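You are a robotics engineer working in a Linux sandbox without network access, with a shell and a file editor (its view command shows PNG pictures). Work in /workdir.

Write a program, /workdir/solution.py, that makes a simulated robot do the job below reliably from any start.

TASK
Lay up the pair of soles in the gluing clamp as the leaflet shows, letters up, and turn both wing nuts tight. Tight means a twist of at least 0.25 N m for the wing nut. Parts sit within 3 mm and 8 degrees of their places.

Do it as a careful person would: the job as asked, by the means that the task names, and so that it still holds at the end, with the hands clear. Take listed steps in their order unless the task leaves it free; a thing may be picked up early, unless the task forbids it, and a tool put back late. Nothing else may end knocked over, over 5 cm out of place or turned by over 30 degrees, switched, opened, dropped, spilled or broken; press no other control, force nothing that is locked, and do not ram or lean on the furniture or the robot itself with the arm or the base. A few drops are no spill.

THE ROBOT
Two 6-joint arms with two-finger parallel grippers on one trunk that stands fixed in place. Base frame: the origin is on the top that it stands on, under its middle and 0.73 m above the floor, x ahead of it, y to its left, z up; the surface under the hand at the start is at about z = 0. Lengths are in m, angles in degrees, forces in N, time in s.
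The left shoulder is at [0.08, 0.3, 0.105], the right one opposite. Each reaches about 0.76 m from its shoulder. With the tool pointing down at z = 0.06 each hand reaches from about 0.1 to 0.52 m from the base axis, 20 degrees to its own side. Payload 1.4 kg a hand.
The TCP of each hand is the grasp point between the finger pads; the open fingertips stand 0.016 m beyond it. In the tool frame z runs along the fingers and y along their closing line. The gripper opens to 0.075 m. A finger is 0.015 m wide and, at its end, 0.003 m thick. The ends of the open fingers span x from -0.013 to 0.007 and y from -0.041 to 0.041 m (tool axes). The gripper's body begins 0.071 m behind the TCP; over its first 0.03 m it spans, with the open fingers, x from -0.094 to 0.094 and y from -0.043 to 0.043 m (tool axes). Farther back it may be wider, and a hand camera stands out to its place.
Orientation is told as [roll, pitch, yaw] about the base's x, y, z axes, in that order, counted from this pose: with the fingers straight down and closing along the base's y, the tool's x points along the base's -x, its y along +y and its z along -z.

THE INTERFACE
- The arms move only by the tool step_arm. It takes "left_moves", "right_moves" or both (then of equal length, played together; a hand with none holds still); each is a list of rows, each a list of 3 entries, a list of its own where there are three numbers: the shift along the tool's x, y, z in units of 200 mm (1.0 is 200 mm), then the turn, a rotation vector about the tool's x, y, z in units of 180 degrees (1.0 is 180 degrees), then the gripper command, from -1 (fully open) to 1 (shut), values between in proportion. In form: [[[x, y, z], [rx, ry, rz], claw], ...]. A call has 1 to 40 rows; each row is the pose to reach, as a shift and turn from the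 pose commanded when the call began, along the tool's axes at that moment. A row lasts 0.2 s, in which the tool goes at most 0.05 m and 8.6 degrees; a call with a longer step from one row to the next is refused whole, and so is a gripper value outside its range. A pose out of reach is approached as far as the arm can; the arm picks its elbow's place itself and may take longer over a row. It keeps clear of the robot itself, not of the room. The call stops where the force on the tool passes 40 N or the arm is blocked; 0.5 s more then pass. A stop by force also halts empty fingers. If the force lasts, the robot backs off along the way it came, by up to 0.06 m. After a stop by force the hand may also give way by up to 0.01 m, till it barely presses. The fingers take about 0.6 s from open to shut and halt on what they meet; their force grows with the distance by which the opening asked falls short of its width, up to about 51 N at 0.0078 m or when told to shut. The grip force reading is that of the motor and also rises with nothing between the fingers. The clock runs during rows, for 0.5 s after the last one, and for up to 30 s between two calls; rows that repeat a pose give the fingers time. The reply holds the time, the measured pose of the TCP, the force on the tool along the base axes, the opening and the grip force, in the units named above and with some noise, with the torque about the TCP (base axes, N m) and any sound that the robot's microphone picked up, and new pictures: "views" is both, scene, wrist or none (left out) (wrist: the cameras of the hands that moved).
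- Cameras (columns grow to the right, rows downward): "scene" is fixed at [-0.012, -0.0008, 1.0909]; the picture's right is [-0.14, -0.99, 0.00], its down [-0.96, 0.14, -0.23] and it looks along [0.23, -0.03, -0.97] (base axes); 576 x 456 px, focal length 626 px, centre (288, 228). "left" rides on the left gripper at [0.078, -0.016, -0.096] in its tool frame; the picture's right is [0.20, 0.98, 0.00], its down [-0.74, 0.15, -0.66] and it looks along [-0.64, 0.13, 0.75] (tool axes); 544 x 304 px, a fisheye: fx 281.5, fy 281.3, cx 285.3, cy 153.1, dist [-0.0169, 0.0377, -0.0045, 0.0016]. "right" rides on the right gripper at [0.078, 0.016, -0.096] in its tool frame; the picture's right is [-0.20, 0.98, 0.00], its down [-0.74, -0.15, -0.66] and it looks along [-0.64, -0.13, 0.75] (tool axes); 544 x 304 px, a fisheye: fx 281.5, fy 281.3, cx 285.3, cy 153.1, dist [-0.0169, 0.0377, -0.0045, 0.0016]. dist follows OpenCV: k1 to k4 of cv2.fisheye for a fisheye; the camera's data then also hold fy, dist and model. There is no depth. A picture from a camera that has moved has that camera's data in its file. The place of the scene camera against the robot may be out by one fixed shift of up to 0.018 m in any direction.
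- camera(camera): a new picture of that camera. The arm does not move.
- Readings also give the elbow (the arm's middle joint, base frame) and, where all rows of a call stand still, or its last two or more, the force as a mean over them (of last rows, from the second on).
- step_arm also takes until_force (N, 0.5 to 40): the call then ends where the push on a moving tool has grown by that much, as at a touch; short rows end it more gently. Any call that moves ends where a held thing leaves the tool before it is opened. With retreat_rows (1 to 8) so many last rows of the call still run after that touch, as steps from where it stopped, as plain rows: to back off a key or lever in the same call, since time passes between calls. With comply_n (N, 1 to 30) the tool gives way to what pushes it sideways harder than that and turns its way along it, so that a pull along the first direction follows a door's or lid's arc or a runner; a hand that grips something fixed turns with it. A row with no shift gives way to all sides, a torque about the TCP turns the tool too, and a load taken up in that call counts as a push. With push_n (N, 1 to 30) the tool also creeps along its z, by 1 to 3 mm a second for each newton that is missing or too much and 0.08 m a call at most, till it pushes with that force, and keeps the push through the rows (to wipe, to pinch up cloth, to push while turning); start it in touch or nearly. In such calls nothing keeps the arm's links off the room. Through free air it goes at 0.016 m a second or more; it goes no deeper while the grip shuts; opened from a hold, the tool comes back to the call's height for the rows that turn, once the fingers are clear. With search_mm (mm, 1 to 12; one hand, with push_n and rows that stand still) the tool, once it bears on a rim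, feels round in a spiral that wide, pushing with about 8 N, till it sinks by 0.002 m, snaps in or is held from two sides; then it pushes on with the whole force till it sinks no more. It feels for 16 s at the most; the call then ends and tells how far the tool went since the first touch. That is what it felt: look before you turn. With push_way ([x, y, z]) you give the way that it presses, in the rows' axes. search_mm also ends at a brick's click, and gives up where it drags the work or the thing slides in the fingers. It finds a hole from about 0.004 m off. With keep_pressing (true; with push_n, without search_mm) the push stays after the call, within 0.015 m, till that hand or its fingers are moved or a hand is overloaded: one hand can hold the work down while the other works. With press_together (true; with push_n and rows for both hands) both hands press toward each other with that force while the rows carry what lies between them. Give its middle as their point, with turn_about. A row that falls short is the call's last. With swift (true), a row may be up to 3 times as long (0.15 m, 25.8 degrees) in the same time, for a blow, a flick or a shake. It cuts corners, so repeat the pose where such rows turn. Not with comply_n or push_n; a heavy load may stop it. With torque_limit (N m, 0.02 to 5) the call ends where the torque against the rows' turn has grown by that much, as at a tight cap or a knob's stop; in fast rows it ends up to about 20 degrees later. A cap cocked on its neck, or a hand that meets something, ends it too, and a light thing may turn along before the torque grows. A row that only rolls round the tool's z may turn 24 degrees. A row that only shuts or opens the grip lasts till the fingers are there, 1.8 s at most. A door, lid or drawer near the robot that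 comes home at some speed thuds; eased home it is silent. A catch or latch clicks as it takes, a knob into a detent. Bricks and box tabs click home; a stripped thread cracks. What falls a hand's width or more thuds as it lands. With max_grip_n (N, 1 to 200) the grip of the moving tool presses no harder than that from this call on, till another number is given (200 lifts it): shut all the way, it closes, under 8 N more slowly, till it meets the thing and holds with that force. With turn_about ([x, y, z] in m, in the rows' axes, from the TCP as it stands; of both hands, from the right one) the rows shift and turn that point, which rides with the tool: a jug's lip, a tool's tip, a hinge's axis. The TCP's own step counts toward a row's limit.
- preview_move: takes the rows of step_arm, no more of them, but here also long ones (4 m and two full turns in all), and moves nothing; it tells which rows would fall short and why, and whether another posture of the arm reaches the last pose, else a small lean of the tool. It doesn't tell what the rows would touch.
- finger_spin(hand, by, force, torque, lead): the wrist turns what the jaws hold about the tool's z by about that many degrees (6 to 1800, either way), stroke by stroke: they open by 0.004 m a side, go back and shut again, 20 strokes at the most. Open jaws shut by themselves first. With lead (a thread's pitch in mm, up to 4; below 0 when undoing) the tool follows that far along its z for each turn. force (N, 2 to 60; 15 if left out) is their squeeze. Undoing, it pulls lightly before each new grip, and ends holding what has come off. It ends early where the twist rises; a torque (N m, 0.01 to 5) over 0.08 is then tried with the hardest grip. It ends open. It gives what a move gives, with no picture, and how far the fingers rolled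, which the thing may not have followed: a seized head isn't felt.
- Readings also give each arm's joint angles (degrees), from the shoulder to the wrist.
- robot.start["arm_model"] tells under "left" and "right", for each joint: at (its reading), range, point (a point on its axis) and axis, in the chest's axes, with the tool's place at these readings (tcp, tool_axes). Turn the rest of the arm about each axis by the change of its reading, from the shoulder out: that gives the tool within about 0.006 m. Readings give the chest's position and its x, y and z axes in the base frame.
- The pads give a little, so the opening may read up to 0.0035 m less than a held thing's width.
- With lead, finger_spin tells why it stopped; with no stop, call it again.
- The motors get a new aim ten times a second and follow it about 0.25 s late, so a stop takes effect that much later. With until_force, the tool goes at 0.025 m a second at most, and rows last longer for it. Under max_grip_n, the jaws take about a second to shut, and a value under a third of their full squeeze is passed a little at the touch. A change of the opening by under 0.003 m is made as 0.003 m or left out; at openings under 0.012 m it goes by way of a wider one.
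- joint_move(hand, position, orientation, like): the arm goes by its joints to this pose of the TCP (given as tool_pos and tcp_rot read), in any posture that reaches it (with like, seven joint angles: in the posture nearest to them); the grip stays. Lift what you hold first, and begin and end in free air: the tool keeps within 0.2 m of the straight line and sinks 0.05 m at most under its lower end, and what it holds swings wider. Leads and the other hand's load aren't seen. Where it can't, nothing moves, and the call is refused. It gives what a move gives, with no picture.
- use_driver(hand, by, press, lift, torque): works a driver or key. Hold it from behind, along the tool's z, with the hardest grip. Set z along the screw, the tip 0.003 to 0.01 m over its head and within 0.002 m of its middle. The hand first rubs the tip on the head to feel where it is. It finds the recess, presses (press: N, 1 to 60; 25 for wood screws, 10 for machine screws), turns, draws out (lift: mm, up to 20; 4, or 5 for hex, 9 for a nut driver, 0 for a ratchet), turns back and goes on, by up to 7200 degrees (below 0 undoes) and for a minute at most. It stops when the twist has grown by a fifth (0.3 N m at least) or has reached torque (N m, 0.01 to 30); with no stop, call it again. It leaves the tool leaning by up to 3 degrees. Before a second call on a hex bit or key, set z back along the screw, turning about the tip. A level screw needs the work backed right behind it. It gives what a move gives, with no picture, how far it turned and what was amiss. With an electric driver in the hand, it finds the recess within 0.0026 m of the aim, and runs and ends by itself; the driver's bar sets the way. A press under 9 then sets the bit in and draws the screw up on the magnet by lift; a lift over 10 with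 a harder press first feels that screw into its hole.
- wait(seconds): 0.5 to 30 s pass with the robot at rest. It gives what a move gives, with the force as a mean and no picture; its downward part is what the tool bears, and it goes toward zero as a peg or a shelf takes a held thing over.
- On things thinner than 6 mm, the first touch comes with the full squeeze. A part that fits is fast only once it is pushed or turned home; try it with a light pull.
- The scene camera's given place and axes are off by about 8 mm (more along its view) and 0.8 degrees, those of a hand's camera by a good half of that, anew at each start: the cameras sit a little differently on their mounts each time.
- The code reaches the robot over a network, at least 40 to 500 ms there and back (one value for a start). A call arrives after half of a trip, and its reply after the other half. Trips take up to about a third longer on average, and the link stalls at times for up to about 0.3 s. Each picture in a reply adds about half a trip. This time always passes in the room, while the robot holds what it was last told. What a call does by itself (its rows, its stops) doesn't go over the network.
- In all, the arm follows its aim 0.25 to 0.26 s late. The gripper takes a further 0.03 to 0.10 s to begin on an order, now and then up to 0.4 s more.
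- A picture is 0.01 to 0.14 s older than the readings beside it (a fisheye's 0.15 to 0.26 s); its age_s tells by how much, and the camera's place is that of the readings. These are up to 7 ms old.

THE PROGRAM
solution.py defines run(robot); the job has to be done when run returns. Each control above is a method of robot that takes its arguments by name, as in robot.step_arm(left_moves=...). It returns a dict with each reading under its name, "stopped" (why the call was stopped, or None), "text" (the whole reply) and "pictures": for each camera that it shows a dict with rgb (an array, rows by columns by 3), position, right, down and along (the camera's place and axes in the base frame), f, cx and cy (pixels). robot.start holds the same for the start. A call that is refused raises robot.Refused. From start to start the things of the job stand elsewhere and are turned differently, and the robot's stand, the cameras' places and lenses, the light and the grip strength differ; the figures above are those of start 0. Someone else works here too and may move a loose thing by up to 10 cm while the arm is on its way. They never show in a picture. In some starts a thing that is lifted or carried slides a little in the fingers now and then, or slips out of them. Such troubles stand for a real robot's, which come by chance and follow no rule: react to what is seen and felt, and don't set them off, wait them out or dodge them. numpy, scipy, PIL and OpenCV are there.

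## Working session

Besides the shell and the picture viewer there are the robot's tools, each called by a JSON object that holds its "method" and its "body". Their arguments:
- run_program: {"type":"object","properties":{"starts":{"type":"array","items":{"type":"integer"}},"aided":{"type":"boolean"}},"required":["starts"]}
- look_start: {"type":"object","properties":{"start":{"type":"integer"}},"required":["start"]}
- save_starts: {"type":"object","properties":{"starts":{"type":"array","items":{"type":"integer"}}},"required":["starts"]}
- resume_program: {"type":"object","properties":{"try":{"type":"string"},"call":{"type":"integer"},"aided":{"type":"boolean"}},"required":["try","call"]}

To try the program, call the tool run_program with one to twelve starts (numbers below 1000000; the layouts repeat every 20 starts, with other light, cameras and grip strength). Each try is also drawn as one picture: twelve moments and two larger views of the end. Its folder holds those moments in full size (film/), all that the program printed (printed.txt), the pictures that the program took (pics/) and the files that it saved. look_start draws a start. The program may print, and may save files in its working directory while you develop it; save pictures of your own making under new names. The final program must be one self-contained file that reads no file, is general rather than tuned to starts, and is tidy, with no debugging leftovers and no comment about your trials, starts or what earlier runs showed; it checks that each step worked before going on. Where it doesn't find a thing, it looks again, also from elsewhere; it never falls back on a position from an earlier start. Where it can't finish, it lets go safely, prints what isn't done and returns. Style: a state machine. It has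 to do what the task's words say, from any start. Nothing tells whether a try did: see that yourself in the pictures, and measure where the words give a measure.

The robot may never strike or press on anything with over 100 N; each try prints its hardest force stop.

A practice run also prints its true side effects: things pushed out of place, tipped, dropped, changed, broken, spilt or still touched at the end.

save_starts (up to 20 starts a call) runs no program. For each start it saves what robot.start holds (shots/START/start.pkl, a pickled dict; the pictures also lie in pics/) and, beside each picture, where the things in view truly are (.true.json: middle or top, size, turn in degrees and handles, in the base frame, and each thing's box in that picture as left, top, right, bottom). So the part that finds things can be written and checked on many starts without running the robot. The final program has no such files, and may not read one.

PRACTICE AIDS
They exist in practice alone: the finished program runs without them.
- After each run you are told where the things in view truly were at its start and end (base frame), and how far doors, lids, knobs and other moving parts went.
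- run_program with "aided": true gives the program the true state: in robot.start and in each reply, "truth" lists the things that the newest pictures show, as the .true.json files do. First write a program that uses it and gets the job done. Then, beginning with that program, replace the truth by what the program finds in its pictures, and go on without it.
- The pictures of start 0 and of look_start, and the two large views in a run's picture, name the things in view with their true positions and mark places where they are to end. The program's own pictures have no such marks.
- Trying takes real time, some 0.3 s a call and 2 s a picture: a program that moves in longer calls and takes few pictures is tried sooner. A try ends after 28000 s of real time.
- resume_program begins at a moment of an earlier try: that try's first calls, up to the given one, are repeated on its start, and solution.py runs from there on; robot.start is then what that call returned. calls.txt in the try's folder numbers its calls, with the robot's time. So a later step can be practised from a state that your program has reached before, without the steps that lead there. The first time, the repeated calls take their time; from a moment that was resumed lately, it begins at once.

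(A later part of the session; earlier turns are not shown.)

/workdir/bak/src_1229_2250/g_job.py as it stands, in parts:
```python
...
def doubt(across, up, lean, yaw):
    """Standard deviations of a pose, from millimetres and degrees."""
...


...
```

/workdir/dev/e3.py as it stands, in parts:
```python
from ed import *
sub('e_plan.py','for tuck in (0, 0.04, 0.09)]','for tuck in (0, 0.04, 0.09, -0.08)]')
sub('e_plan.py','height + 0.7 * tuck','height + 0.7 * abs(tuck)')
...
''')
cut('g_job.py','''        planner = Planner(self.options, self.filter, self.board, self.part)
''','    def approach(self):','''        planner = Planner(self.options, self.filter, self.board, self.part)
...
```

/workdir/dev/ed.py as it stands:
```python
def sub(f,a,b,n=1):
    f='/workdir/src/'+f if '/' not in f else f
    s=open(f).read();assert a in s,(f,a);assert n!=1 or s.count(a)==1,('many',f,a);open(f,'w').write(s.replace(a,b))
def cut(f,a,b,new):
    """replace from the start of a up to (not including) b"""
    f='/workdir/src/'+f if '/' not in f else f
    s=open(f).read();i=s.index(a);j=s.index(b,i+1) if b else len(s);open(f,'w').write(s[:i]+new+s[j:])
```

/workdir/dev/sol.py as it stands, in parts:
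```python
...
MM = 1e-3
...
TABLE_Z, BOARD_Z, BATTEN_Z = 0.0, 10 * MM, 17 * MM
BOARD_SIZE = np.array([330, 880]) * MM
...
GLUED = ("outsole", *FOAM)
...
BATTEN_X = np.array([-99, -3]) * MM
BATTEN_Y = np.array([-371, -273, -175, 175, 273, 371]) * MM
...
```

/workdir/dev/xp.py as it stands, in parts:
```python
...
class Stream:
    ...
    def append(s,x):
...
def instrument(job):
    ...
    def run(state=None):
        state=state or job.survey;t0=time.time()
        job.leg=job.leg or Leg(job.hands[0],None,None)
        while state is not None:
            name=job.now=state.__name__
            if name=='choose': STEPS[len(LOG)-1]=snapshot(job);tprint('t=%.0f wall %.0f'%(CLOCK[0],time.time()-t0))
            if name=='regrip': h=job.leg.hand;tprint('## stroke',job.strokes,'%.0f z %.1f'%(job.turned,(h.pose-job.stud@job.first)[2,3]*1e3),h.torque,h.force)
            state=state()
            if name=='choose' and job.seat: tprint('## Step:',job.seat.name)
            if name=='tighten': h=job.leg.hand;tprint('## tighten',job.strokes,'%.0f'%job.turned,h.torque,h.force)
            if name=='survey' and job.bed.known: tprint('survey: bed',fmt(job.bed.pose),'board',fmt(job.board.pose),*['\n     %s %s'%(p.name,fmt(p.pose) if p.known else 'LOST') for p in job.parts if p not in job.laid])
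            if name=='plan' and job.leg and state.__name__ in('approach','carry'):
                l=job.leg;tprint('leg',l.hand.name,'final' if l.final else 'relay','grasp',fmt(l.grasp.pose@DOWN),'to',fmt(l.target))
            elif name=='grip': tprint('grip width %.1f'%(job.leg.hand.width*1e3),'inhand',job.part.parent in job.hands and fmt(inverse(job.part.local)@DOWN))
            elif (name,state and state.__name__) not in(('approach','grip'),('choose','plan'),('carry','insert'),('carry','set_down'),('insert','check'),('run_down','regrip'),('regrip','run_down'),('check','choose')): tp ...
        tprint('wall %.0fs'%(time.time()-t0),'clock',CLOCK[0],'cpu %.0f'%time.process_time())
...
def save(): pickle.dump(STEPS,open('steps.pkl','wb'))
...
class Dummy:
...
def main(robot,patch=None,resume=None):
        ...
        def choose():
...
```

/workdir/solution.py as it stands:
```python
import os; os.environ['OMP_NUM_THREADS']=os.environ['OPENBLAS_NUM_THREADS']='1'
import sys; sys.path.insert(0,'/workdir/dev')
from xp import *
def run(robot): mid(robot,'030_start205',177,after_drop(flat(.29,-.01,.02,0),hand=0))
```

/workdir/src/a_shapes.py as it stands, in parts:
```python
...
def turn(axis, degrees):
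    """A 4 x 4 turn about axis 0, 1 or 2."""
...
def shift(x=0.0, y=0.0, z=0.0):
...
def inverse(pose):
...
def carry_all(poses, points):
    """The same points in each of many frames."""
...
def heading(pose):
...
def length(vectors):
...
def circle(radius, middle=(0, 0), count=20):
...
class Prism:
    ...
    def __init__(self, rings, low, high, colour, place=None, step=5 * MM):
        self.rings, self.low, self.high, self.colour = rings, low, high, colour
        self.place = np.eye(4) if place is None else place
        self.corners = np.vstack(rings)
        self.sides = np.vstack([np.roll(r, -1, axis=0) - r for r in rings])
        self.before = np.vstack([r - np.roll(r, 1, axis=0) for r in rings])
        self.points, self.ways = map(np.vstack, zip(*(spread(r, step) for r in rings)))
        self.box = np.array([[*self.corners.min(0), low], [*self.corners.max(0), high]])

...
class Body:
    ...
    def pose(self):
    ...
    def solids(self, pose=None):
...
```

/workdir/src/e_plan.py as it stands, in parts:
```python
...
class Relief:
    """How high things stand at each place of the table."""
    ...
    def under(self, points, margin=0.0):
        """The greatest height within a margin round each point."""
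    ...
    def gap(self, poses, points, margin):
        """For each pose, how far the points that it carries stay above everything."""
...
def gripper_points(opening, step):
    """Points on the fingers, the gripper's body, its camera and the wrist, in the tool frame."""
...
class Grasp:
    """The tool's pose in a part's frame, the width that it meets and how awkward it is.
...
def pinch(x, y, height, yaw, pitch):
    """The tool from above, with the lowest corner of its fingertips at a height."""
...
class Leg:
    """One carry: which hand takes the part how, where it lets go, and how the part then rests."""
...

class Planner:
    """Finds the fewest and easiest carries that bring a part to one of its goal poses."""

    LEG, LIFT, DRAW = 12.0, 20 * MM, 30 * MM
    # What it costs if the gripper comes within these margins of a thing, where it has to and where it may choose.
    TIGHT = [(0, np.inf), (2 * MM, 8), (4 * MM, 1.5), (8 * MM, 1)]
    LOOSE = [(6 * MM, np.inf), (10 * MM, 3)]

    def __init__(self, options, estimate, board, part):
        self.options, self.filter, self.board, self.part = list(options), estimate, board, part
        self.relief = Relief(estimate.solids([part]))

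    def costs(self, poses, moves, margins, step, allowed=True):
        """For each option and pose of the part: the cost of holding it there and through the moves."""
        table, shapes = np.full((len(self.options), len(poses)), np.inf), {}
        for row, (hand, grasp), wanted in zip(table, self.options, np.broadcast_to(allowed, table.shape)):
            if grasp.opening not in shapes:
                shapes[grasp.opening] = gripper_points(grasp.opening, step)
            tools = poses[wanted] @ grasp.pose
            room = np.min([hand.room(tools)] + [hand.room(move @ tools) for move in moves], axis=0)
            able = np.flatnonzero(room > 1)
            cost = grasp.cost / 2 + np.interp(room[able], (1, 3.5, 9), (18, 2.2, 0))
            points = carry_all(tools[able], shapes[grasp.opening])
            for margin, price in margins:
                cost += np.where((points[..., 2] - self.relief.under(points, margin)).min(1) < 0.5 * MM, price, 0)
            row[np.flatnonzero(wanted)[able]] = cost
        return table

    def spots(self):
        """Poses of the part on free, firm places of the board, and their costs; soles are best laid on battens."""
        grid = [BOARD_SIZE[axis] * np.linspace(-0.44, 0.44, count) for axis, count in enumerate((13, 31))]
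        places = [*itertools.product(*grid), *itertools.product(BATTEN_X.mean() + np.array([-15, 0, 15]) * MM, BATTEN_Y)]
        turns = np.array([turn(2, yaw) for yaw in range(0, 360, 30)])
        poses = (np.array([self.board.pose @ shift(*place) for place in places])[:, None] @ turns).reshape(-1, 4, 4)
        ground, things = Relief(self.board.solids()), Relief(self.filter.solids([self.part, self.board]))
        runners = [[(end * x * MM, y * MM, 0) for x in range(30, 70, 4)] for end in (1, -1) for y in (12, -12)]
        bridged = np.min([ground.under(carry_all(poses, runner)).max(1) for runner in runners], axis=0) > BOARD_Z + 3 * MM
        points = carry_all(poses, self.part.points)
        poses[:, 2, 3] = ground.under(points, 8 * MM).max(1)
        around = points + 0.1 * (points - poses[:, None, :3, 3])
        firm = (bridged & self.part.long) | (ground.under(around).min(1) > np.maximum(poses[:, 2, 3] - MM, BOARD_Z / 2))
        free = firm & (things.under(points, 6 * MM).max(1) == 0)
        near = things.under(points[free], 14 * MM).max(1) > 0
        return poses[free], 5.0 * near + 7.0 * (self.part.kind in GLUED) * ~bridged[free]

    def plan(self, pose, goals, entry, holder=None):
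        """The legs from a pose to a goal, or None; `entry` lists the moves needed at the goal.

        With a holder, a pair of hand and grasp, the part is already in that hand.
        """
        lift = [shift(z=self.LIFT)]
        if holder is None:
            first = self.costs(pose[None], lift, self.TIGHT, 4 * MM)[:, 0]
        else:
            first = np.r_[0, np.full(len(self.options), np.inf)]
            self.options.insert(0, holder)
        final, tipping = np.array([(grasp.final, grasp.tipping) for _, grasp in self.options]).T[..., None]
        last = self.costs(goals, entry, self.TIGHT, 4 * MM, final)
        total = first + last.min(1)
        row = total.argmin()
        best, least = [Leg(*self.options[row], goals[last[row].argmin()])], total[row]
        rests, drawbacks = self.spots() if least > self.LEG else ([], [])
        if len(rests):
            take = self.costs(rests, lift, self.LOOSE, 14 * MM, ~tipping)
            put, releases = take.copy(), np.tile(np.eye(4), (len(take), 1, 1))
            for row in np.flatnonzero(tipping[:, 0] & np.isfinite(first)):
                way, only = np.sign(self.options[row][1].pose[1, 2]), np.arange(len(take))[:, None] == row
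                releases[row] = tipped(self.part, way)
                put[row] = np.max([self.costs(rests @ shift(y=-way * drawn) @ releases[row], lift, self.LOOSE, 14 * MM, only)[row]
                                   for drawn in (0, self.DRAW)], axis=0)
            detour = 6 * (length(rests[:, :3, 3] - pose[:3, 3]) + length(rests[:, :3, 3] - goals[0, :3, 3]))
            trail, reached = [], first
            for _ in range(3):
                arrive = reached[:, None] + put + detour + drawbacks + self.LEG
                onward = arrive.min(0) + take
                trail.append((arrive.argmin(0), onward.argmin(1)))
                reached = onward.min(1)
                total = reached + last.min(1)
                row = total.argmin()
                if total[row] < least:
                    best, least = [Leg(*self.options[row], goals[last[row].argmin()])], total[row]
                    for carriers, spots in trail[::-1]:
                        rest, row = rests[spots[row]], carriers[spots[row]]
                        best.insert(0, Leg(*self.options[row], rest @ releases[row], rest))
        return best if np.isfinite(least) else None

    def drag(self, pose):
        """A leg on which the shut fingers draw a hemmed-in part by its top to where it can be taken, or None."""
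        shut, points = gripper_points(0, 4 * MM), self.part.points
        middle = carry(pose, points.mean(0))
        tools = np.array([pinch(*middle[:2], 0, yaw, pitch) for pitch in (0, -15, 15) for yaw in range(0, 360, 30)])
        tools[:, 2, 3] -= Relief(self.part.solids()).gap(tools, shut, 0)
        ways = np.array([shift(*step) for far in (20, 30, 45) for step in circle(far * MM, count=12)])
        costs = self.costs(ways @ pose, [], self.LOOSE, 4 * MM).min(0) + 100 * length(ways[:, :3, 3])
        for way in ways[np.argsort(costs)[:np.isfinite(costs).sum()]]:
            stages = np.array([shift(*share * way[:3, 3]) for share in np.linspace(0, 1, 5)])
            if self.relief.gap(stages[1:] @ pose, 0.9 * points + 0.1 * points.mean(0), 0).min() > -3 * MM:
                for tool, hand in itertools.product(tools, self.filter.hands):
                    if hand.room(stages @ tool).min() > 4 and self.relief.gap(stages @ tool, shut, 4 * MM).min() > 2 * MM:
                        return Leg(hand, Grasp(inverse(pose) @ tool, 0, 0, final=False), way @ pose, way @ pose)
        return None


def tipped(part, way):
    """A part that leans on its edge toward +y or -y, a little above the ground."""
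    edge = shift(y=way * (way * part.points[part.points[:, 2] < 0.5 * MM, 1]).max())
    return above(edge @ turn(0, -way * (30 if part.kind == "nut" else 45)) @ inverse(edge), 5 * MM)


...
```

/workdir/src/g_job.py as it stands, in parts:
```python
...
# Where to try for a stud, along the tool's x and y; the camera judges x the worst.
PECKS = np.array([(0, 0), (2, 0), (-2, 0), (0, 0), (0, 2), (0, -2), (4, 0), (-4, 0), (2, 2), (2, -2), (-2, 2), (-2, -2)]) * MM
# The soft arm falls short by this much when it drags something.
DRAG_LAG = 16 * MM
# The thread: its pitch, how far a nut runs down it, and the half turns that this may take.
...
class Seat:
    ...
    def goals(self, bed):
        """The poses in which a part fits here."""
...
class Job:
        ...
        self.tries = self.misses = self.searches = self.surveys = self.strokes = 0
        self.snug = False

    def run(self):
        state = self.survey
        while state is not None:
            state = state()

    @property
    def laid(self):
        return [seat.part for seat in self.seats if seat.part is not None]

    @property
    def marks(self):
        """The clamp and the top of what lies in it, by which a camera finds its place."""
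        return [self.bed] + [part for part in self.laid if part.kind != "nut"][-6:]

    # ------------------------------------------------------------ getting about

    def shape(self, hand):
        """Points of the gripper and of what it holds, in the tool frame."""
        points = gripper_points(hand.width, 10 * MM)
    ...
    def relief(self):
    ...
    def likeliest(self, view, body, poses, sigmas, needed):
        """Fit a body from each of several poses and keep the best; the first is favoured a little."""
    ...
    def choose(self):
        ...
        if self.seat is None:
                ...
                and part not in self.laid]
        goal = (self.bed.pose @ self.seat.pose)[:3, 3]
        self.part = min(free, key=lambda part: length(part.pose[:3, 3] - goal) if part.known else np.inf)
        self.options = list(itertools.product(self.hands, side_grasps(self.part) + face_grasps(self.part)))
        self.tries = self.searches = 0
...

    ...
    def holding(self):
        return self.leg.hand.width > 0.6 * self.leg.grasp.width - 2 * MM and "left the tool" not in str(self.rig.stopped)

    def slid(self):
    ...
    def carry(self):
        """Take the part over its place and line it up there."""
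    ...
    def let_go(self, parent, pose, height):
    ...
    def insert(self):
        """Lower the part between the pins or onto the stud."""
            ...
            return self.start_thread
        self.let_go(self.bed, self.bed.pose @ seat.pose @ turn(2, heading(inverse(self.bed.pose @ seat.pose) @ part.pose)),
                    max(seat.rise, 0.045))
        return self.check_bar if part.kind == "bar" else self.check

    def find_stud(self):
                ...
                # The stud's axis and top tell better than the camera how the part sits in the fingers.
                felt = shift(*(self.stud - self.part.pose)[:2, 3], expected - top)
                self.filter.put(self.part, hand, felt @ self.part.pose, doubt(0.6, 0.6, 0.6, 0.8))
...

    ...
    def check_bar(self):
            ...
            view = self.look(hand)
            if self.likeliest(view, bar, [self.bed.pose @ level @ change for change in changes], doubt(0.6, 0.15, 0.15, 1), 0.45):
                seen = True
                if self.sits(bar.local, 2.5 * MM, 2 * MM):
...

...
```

```bash
cd /workdir/dev; python3 - <<'E'
from ed import *
cut('e_plan.py','class Planner:','def tipped(part','''class Planner:
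    """Finds the fewest and easiest carries that bring a part to one of its goal poses."""

    LEG, LIFT, DRAW = 12.0, 20 * MM, 30 * MM
    # What it costs if the gripper comes within these margins of a thing, where it has to and where it may choose.
    TIGHT = [(0, np.inf), (2 * MM, 8), (4 * MM, 1.5), (8 * MM, 1)]
    LOOSE = [(6 * MM, np.inf), (10 * MM, 3)]

    def __init__(self, options, estimate, board, part):
        self.options, self.filter, self.board, self.part = list(options), estimate, board, part
        self.relief = Relief(estimate.solids([part]))

    def costs(self, poses, margins, allowed=True, moves=(shift(z=LIFT),)):
        """For each option and pose of the part: the cost of holding it there and through the moves."""
        table, shapes = np.full((len(self.options), len(poses)), np.inf), {}
        for row, (hand, grasp), wanted in zip(table, self.options, np.broadcast_to(allowed, table.shape)):
            if grasp.opening not in shapes:
                shapes[grasp.opening] = gripper_points(grasp.opening, 4 * MM + 1.5 * margins[0][0])
            tools = poses[wanted] @ grasp.pose
            room = np.min([hand.room(tools)] + [hand.room(move @ tools) for move in moves], axis=0)
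            able = np.flatnonzero(room > 1)
            cost = grasp.cost / 2 + np.interp(room[able], (1, 3.5, 9), (18, 2.2, 0))
            points = carry_all(tools[able], shapes[grasp.opening])
            for margin, price in margins:
                cost += np.where((points[..., 2] - self.relief.under(points, margin)).min(1) < 0.5 * MM, price, 0)
            row[np.flatnonzero(wanted)[able]] = cost
        return table

    def spots(self):
        """Poses of the part on free, firm places of the board, and their costs; soles are best laid on battens."""
        grid = [BOARD_SIZE[axis] * np.linspace(-0.44, 0.44, count) for axis, count in enumerate((13, 31))]
        racks = [BATTEN_X.mean() + np.array([-15, 0, 15]) * MM, BATTEN_Y]
        places = [*itertools.product(*grid), *itertools.product(*racks)]
        turns = np.array([turn(2, yaw) for yaw in range(0, 360, 30)])
        poses = (np.array([self.board.pose @ shift(*place) for place in places])[:, None] @ turns).reshape(-1, 4, 4)
        ground, things = Relief(self.board.solids()), Relief(self.filter.solids([self.part, self.board]))
        runners = [[(end * x * MM, y * MM, 0) for x in range(30, 70, 4)] for end in (1, -1) for y in (12, -12)]
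        props = np.min([ground.under(carry_all(poses, runner)).max(1) for runner in runners], axis=0)
        bridged = (props > BOARD_Z + 3 * MM) & self.part.long
        points = carry_all(poses, self.part.points)
        poses[:, 2, 3] = ground.under(points, 8 * MM).max(1)
        around = points + 0.1 * (points - poses[:, None, :3, 3])
        firm = bridged | (ground.under(around).min(1) > np.maximum(poses[:, 2, 3] - MM, BOARD_Z / 2))
        free = firm & (things.under(points, 6 * MM).max(1) == 0)
        near = things.under(points[free], 14 * MM).max(1) > 0
        return poses[free], 5.0 * near + 7.0 * (self.part.kind in GLUED) * ~bridged[free]

    def plan(self, pose, goals, entry, holder=None):
        """The legs from a pose to a goal, or None; `entry` lists the moves needed at the goal.

        With a holder, a pair of hand and grasp, the part is already in that hand.
        """
        if holder is None:
            first = self.costs(pose[None], self.TIGHT)[:, 0]
        else:
            first = np.r_[0, np.full(len(self.options), np.inf)]
            self.options.insert(0, holder)
        last = self.costs(goals, self.TIGHT, [[grasp.final] for _, grasp in self.options], entry)
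        ways = [(first, [])]
        if (first + last.min(1)).min() > self.LEG:
            ways += self.relays(first, pose[:3, 3], goals[0, :3, 3])
        reached, trail = min(ways, key=lambda way: (way[0] + last.min(1)).min())
        total = reached + last.min(1)
        row = total.argmin()
        legs = [Leg(*self.options[row], goals[last[row].argmin()])]
        for rests, releases, carriers in trail[::-1]:
            rest, row = rests[row], carriers[row]
            legs.insert(0, Leg(*self.options[row], rest @ releases[row], rest))
        return legs if np.isfinite(total.min()) else None

    def relays(self, first, start, end):
        """With one, two and three rests on the way: each option's cost to hold the part, and the trail there."""
        rests, drawbacks = self.spots()
        if not len(rests):
            return []
        tipping = np.array([grasp.tipping for _, grasp in self.options])
        take = self.costs(rests, self.LOOSE, ~tipping[:, None])
        put, releases = take.copy(), np.tile(np.eye(4), (len(take), 1, 1))
        for row in np.flatnonzero(tipping & np.isfinite(first)):
            way, only = np.sign(self.options[row][1].pose[1, 2]), np.arange(len(take))[:, None] == row
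            releases[row] = tipped(self.part, way)
            put[row] = np.max([self.costs(rests @ shift(y=-way * drawn) @ releases[row], self.LOOSE, only)[row]
                               for drawn in (0, self.DRAW)], axis=0)
        put += self.LEG + drawbacks + 6 * (length(rests[:, :3, 3] - start) + length(rests[:, :3, 3] - end))
        ways = [(first, [])]
        for _ in range(3):
            reached, trail = ways[-1]
            arrive = reached[:, None] + put
            onward = arrive.min(0) + take
            spots = onward.argmin(1)
            ways.append((onward.min(1), trail + [(rests[spots], releases, arrive.argmin(0)[spots])]))
        return ways[1:]

    def drag(self, pose):
        """A leg on which the shut fingers draw a hemmed-in part by its top to where it can be taken, or None."""
        shut, middle = gripper_points(0, 4 * MM), self.part.points.mean(0)
        core, (x, y, _) = 0.9 * self.part.points + 0.1 * middle, carry(pose, middle)
        tools = np.array([pinch(x, y, 0, yaw, pitch) for pitch in (0, -15, 15) for yaw in range(0, 360, 30)])
        tools[:, 2, 3] -= Relief(self.part.solids()).gap(tools, shut, 0)
        ways = np.array([shift(*step) for far in (20, 30, 45) for step in circle(far * MM, count=12)])
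        costs = self.costs(ways @ pose, self.LOOSE).min(0) + 100 * length(ways[:, :3, 3])
        for way in ways[np.argsort(costs)[:np.isfinite(costs).sum()]]:
            stages = np.array([shift(*share * way[:3, 3]) for share in np.linspace(0, 1, 5)])
            if self.relief.gap(stages[1:] @ pose, core, 0).min() < -3 * MM:
                continue
            for tool, hand in itertools.product(tools, self.filter.hands):
                if hand.room(stages @ tool).min() > 4 and self.relief.gap(stages @ tool, shut, 4 * MM).min() > 2 * MM:
                    return Leg(hand, Grasp(inverse(pose) @ tool, 0, 0, final=False), way @ pose, way @ pose)
        return None


''')
sub('g_job.py','''PECKS = np.array([(0, 0), (2, 0), (-2, 0), (0, 0), (0, 2), (0, -2), (4, 0), (-4, 0), (2, 2), (2, -2), (-2, 2), (-2, -2)]) * MM
''','''PECKS = np.array([(0, 0), (2, 0), (-2, 0), (0, 0), (0, 2), (0, -2),
                  (4, 0), (-4, 0), (2, 2), (2, -2), (-2, 2), (-2, -2)]) * MM
''')
sub('g_job.py','''        return self.leg.hand.width > 0.6 * self.leg.grasp.width - 2 * MM and "left the tool" not in str(self.rig.stopped)
''','''        gone = "left the tool" in str(self.rig.stopped)
        return not gone and self.leg.hand.width > 0.6 * self.leg.grasp.width - 2 * MM
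''')
sub('g_job.py','''        self.let_go(self.bed, self.bed.pose @ seat.pose @ turn(2, heading(inverse(self.bed.pose @ seat.pose) @ part.pose)),
                    max(seat.rise, 0.045))
''','''        self.let_go(self.bed, self.place @ turn(2, heading(inverse(self.place) @ part.pose)), max(seat.rise, 0.045))
''')
sub('g_job.py','''    @property
    def stud(self):
        return self.bed.pose @ self.seat.pose

''','')
sub('g_job.py','self.stud','self.place',0)
sub('g_job.py','''    @property
    def marks(self):''','''    @property
    def place(self):
        """The pose of the current seat; for a bar, a washer or a nut it lies on the stud's axis."""
        return self.bed.pose @ self.seat.pose

    @property
    def marks(self):''')
sub('g_job.py','''        goal = (self.bed.pose @ self.seat.pose)[:3, 3]
        self.part = min(free, key=lambda part: length(part.pose[:3, 3] - goal) if part.known else np.inf)
''','''        self.part = min(free, key=lambda part: length((part.pose - self.place)[:3, 3]) if part.known else np.inf)
''')
sub('g_job.py','''            if self.likeliest(view, bar, [self.bed.pose @ level @ change for change in changes], doubt(0.6, 0.15, 0.15, 1), 0.45):
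''','''            poses = [self.bed.pose @ level @ change for change in changes]
            if self.likeliest(view, bar, poses, doubt(0.6, 0.15, 0.15, 1), 0.45):
''')
sub('/workdir/dev/xp.py','job.stud@','job.place@')
E
python3 build.py; awk 'length>120{print FILENAME":"FNR": "length": "$0}' ../src/*.py; grep -n "\.stud\b" *.py | head; export OMP_NUM_THREADS=1 OPENBLAS_NUM_THREADS=1; (python3 tplan2.py 0 15 > ../tmp/p0.txt 2>&1 &  python3 tdrag.py > ../tmp/p1.txt 2>&1; wait); cat ../tmp/p0.txt ../tmp/p1.txt
```

```text
0 bed [ 292. -162.] 0 out:R out:R mid:R mid:LR foo:R10 foo:R pad:L pad:R bar:R10 bar:R was:R was:R nut:R nut:R 4s
1 bed [260. -79.] 91 out:R out:R mid:R mid:LR foo:R20 foo:R pad:L10 pad:R10 bar:L30 bar:R was:R was:R nut:L10R nut:R 5s
2 bed [ 289. -118.] -1 out:L out:R mid:R mid:LR foo:L foo:R pad:L pad:R bar:R bar:R20 was:R was:L10 nut:RtR nut:RtR 6s
3 bed [ 227. -114.] 93 out:R out:R mid:R mid:LR foo:R20 foo:R pad:L10 pad:RR bar:L20 bar:R was:R was:R10 nut:RtR nut:RtR 7s
4 bed [ 292. -105.] 0 out:L out:R mid:R mid:LR foo:L foo:R pad:L pad:R bar:R bar:L20 was:R was:R nut:R nut:LtR 5s
5 bed [ 231. -124.] -6 out:L out:R mid:R mid:LR foo:L foo:R pad:L pad:R10R bar:R bar:R20 was:R was:R nut:R nut:L10R 6s
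6 bed [ 305. -134.] 0 out:R out:R mid:R mid:LR foo:L~4 foo:R pad:L pad:R bar:R20 bar:R was:R was:R nut:R10R nut:RtR 5s
7 bed [ 295. -168.] 0 out:R out:R mid:R mid:LR foo:R10 foo:R pad:L pad:R10 bar:R bar:R10 was:R was:R nut:RtR nut:RtR 5s
8 bed [234. -75.] 0 out:L out:R mid:R10 mid:LR foo:L foo:R10 pad:L pad:R bar:R bar:L10 was:R was:L nut:R nut:LtR 6s
9 bed [245. -78.] 0 out:L out:R mid:R mid:LR foo:L foo:R pad:L pad:R bar:L10 bar:R was:R was:R nut:LR nut:RtR 6s
10 bed [ 209. -114.] -92 out:L10 out:RL mid:RL10 mid:L foo:L10 foo:RL pad:L10 pad:R10 bar:R bar:R20 was:R was:R nut:RtR nut:LtR 7s
11 bed [ 296. -133.] -174 out:R10 out:RR mid:RR10 mid:L~2 foo:R10 foo:RR10 pad:LR pad:R10 bar:R bar:L30 was:R was:R nut:R nut:LtR 7s
12 bed [ 300. -111.] 0 out:R out:R mid:R mid:LR foo:L foo:R pad:L pad:R10R bar:L30 bar:R was:R was:R nut:R nut:LtR 5s
13 bed [217. -52.] -84 out:L out:R10 mid:R10L mid:L10L foo:L foo:R10L pad:L pad:RR bar:R bar:L was:R was:L nut:R nut:L 6s
14 bed [ 286. -126.] -1 out:R out:R mid:R mid:LR foo:L foo:R pad:L pad:R bar:R20 bar:R was:R was:R nut:RtR nut:LtR 6s
right pad (334.3 -224.4 17.2 | yaw -0.6 tilt 10.7) 7s
030_start202 bed (297.8 -115.7 10.4 | yaw 0.6 tilt 0.1) None ('right', '(336.7 -226.0 50.6 | yaw -0.0 tilt 0.0)', '(352.3 -234.8 17.2 | yaw -0.6 tilt 10.7)') 1.0878443717956543
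left footbed (293.9 -14.4 19.8 | yaw 6.3 tilt 16.3) 3s
030_start205 bed (287.2 -121.7 10.6 | yaw -1.0 tilt 0.2) None ('left', '(295.4 -13.3 44.3 | yaw -0.0 tilt 0.0)', '(283.5 3.5 19.8 | yaw 6.3 tilt 16.3)') 0.6426682472229004
right pad (317.7 -226.7 17.4 | yaw -7.4 tilt 10.0) 6s
030_start210 bed (298.0 -116.2 10.6 | yaw -0.1 tilt 0.1) None ('right', '(320.1 -228.4 50.8 | yaw -0.0 tilt 0.0)', '(299.8 -237.0 17.4 | yaw -7.4 tilt 10.0)') 0.8655571937561035
washer None 6s
nut (371.6 -127.1 20.7 | yaw 124.0 tilt 115.5) 3s
030_start203 bed (244.1 -65.3 10.1 | yaw -0.5 tilt 0.2) None ('right', '(377.0 -123.5 43.0 | yaw 0.0 tilt 0.0)', '(356.1 -100.2 20.7 | yaw 124.0 tilt 115.5)') 0.9525434970855713
```

```bash
cd /workdir; cp -r src bak/src_1230_0830; cp dev/sol.py solution.py
```

```text
(no output)
```

{"method": "run_program", "body": {"starts": [301,316]}}

```text
start 301: the program ran to its end; ended at 1284 s after 669 calls; force stops 0; side effects: none; picture: runs/033_start301/film.png
truly, at the start (base frame, m): steel clamp bed middle [0.293, -0.116, 0.049], turned -90.0 degrees; black left outsole middle [0.291, 0.058, 0.021], turned -3.0 degrees; white left midsole middle [0.291, -0.292, 0.022], turned 2.0 degrees; pink left footbed middle [0.291, 0.156, 0.021], turned -2.0 degrees; left wooden pressure pad middle [0.454, 0.274, 0.019], turned -63.0 degrees; black right outsole middle [0.291, -0.485, 0.021], turned 3.0 degrees; white right midsole middle [0.291, 0.257, 0.022], turned -2.0 degrees; pink right footbed middle [0.291, -0.387, 0.021], turned 2.0 degrees; right wooden pressure pad middle [0.475, -0.436, 0.019], turned 7.0 degrees; red clamp bar middle [0.48, -0.011, 0.015], turned -90.0 degrees; white nylon washer middle [0.431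, -0.081, 0.014], turned -90.0 degrees; red clamp bar middle [0.48, -0.221, 0.015], turned -90.0 degrees; white nylon washer middle [0.392, 0.082, 0.014], turned 155.0 degrees; wing nut middle [0.431, 0.004, 0.022], turned -90.0 degrees; wing nut middle [0.404, -0.12, 0.018], turned 179.0 degrees; teal work board middle [0.343, -0.116, 0.009], turned -90.0 degrees
truly, at the end (base frame, m): steel clamp bed middle [0.293, -0.116, 0.049], turned -90.0 degrees; black left outsole middle [0.292, -0.064, 0.022], turned 0.0 degrees; white left midsole middle [0.293, -0.064, 0.031], turned 0.0 degrees; pink left footbed middle [0.294, -0.065, 0.04], turned 1.0 degrees; left wooden pressure pad middle [0.294, -0.064, 0.052], turned -1.0 degrees; black right outsole middle [0.291, -0.168, 0.022], turned 0.0 degrees; white right midsole middle [0.292, -0.167, 0.031], turned -1.0 degrees; pink right footbed middle [0.293, -0.167, 0.039], turned -1.0 degrees; right wooden pressure pad middle [0.293, -0.168, 0.052], turned 0.0 degrees; red clamp bar middle [0.335, -0.116, 0.062], turned -90.0 degrees; white nylon washer middle [0.335, -0.115, 0.071], turned -97.0 degrees; red clamp bar middle [0.252, -0.116, 0.062], turned -90.0 degrees; wing nut middle [0.251, -0.116, 0.087], turned 149.0 degrees; wing nut middle [0.335, -0.116, 0.087], turned 134.0 degrees; teal work board middle [0.343, -0.116, 0.009], turned -90.0 degrees
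The bar lies out of place
The soles are laid up and both wing nuts are tight

start 316: the program ran to its end; ended at 1236 s after 654 calls; force stops 0; side effects: none; picture: runs/033_start316/film.png
truly, at the start (base frame, m): steel clamp bed middle [0.293, -0.116, 0.049], turned -90.0 degrees; black left outsole middle [0.291, 0.058, 0.021], turned -3.0 degrees; white left midsole middle [0.291, -0.292, 0.022], turned 2.0 degrees; pink left footbed middle [0.291, 0.156, 0.021], turned -2.0 degrees; left wooden pressure pad middle [0.452, 0.212, 0.019], turned 90.0 degrees; black right outsole middle [0.291, -0.485, 0.021], turned 3.0 degrees; white right midsole middle [0.291, 0.257, 0.022], turned -2.0 degrees; pink right footbed middle [0.291, -0.387, 0.021], turned 2.0 degrees; right wooden pressure pad middle [0.452, -0.444, 0.019], turned -90.0 degrees; red clamp bar middle [0.48, -0.011, 0.015], turned -90.0 degrees; white nylon washer middle [0.405, -0.174, 0.014], turned -90.0 degrees; red clamp bar middle [0.48, -0.221, 0.015], turned -90.0 degrees; white nylon washer middle [0.402, 0.092, 0.014], turned -40.0 degrees; wing nut middle [0.414, -0.053, 0.019], turned 47.0 degrees; wing nut middle [0.428, -0.233, 0.019], turned 89.0 degrees; teal work board middle [0.343, -0.116, 0.009], turned -90.0 degrees
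truly, at the end (base frame, m): steel clamp bed middle [0.293, -0.117, 0.049], turned -90.0 degrees; black left outsole middle [0.292, -0.065, 0.022], turned 0.0 degrees; white left midsole middle [0.292, -0.066, 0.03], turned -1.0 degrees; pink left footbed middle [0.294, -0.066, 0.039], turned 0.0 degrees; left wooden pressure pad middle [0.293, -0.065, 0.052], turned 0.0 degrees; black right outsole middle [0.291, -0.169, 0.022], turned -1.0 degrees; white right midsole middle [0.292, -0.168, 0.03], turned -1.0 degrees; pink right footbed middle [0.293, -0.168, 0.039], turned -1.0 degrees; right wooden pressure pad middle [0.294, -0.169, 0.052], turned 0.0 degrees; red clamp bar middle [0.251, -0.116, 0.062], turned -89.0 degrees; white nylon washer middle [0.334, -0.117, 0.071], turned -156.0 degrees; red clamp bar middle [0.334, -0.117, 0.062], turned 90.0 degrees; white nylon washer middle [0.25, -0.116, 0.071], turned -111.0 degrees; wing nut middle [0.335, -0.117, 0.087], turned -73.0 degrees; wing nut middle [0.251, -0.117, 0.087], turned 174.0 degrees; teal work board middle [0.343, -0.116, 0.009], turned -90.0 degrees
The soles are laid up and both wing nuts are tight
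```

View /workdir/runs/033_start301/film.png

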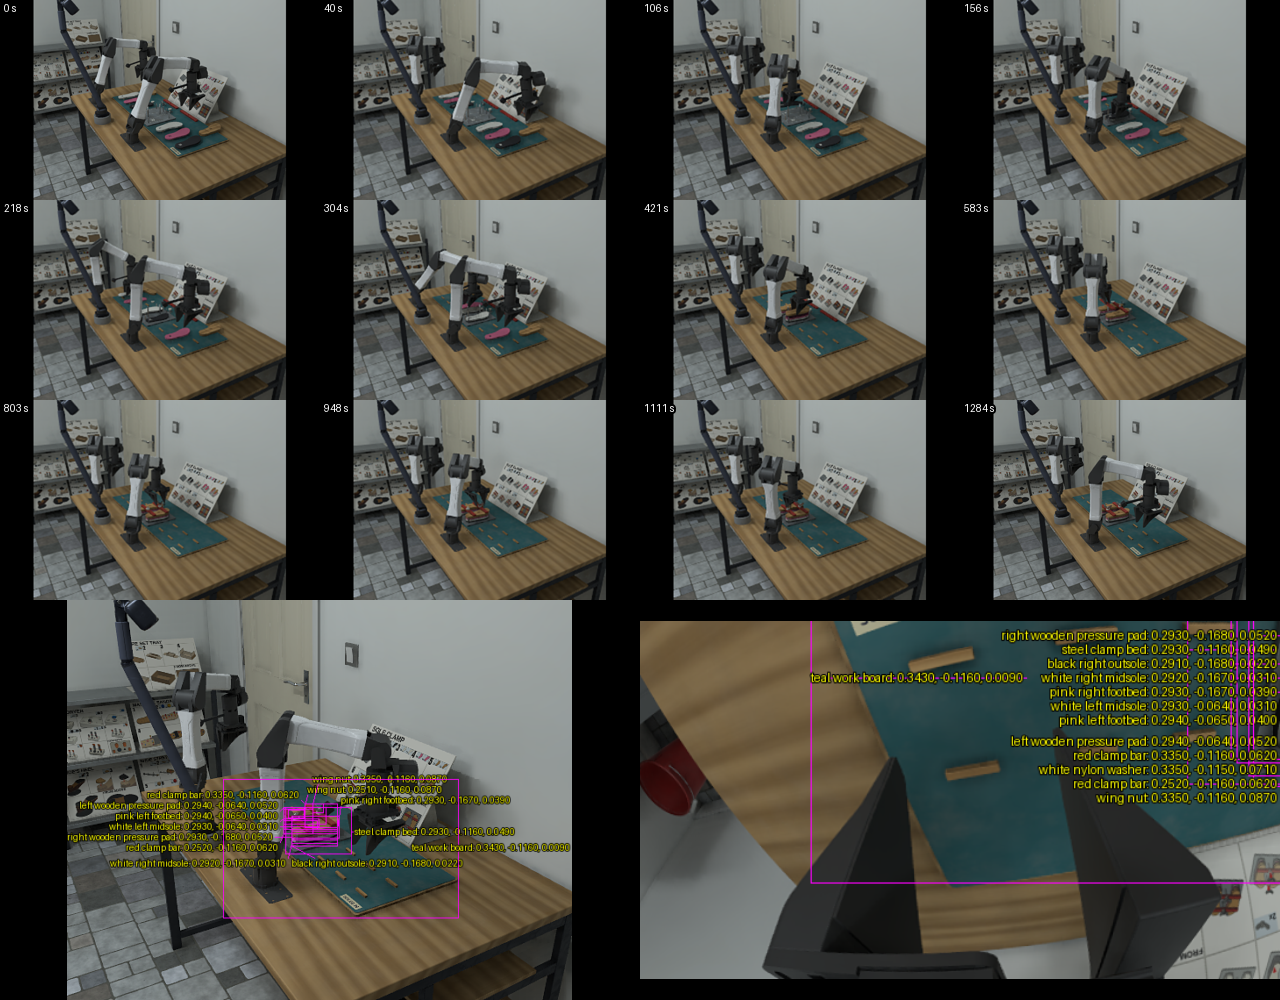

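```bash
cd /workdir; cmp solution.py dev/sol.py && echo same; cp solution.py bak/solution_033.py; ls runs/033_start301 runs/033_start301/film; ls runs/033_start301/pics | tail -8; tail -12 runs/033_start301/calls.txt | cut -c1-200; df -h /workdir | tail -1
```

```text
same
runs/033_start301:
calls.txt
film
film.png
pics
printed.txt
solution.py

runs/033_start301/film:
00_0s.png
01_40s.png
02_106s.png
03_156s.png
04_218s.png
05_304s.png
06_421s.png
07_583s.png
08_803s.png
09_948s.png
10_1111s.png
11_1284s.png
663_right.json
663_right.png
680_right.json
680_right.png
697_right.json
697_right.png
714_right.json
714_right.png
658 1245.8 s camera
659 1247.0 s step_arm
660 1248.5 s step_arm
661 1254.7 s step_arm
662 1265.7 s step_arm
663 1266.8 s step_arm
664 1272.9 s step_arm
665 1274.0 s step_arm
666 1275.4 s step_arm
667 1277.1 s step_arm
668 1278.6 s step_arm
669 1283.5 s step_arm
/dev/vda        252G  8.3G   73G  11% /
```

```bash
cd /workdir; python3 -c "
from PIL import Image
import glob
fs=sorted(glob.glob('runs/033_start301/pics/*.png'))[-8:]
print(fs)
ims=[Image.open(f).convert('RGB').point(lambda v:min(255,int(v*1.5))) for f in (fs[1],fs[2],fs[3],fs[-1])]
W=Image.new('RGB',(1088,608))
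for i,im in enumerate(ims): W.paste(im,(544*(i%2),304*(i//2)))
W.resize((1632,912),Image.LANCZOS).save('tmp/a.png')"
```

```text
['runs/033_start301/pics/632_right.png', 'runs/033_start301/pics/634_right.png', 'runs/033_start301/pics/636_right.png', 'runs/033_start301/pics/648_right.png', 'runs/033_start301/pics/663_right.png', 'runs/033_start301/pics/680_right.png', 'runs/033_start301/pics/697_right.png', 'runs/033_start301/pics/714_right.png']
```

View /workdir/tmp/a.png

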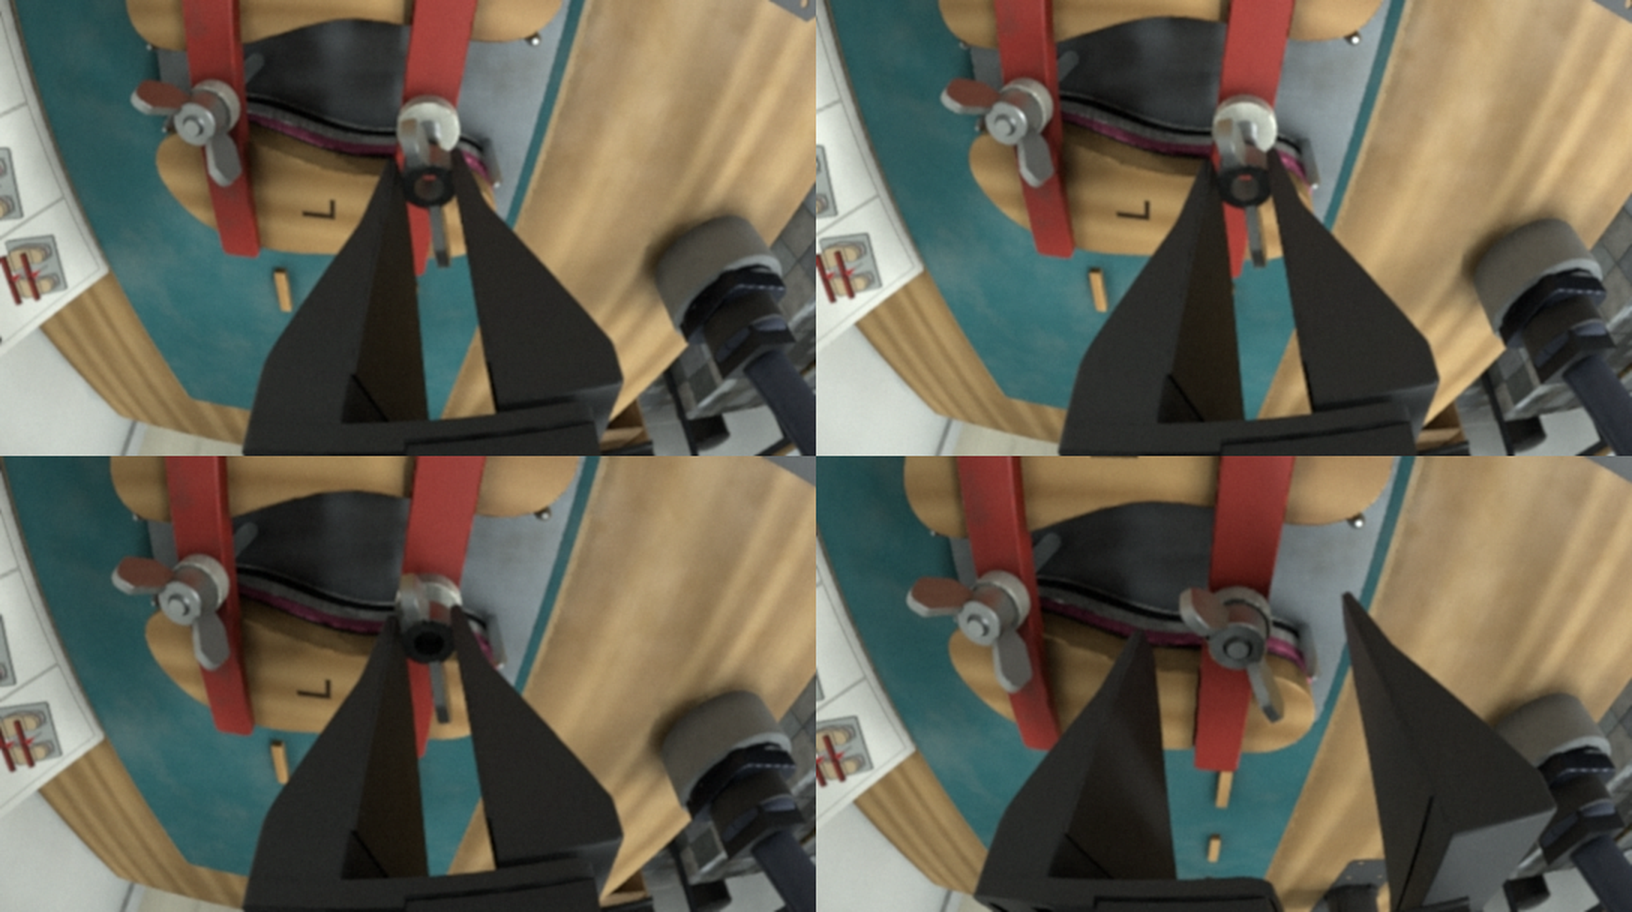

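```bash
cd /workdir; cat > solution.py <<'E'
import os; os.environ['OMP_NUM_THREADS']=os.environ['OPENBLAS_NUM_THREADS']='1'
import sys; sys.path.insert(0,'/workdir/dev')
from xp import *
def run(robot): main(robot)
E
cp solution.py dev/wrapper.py
```

```text
(no output)
```

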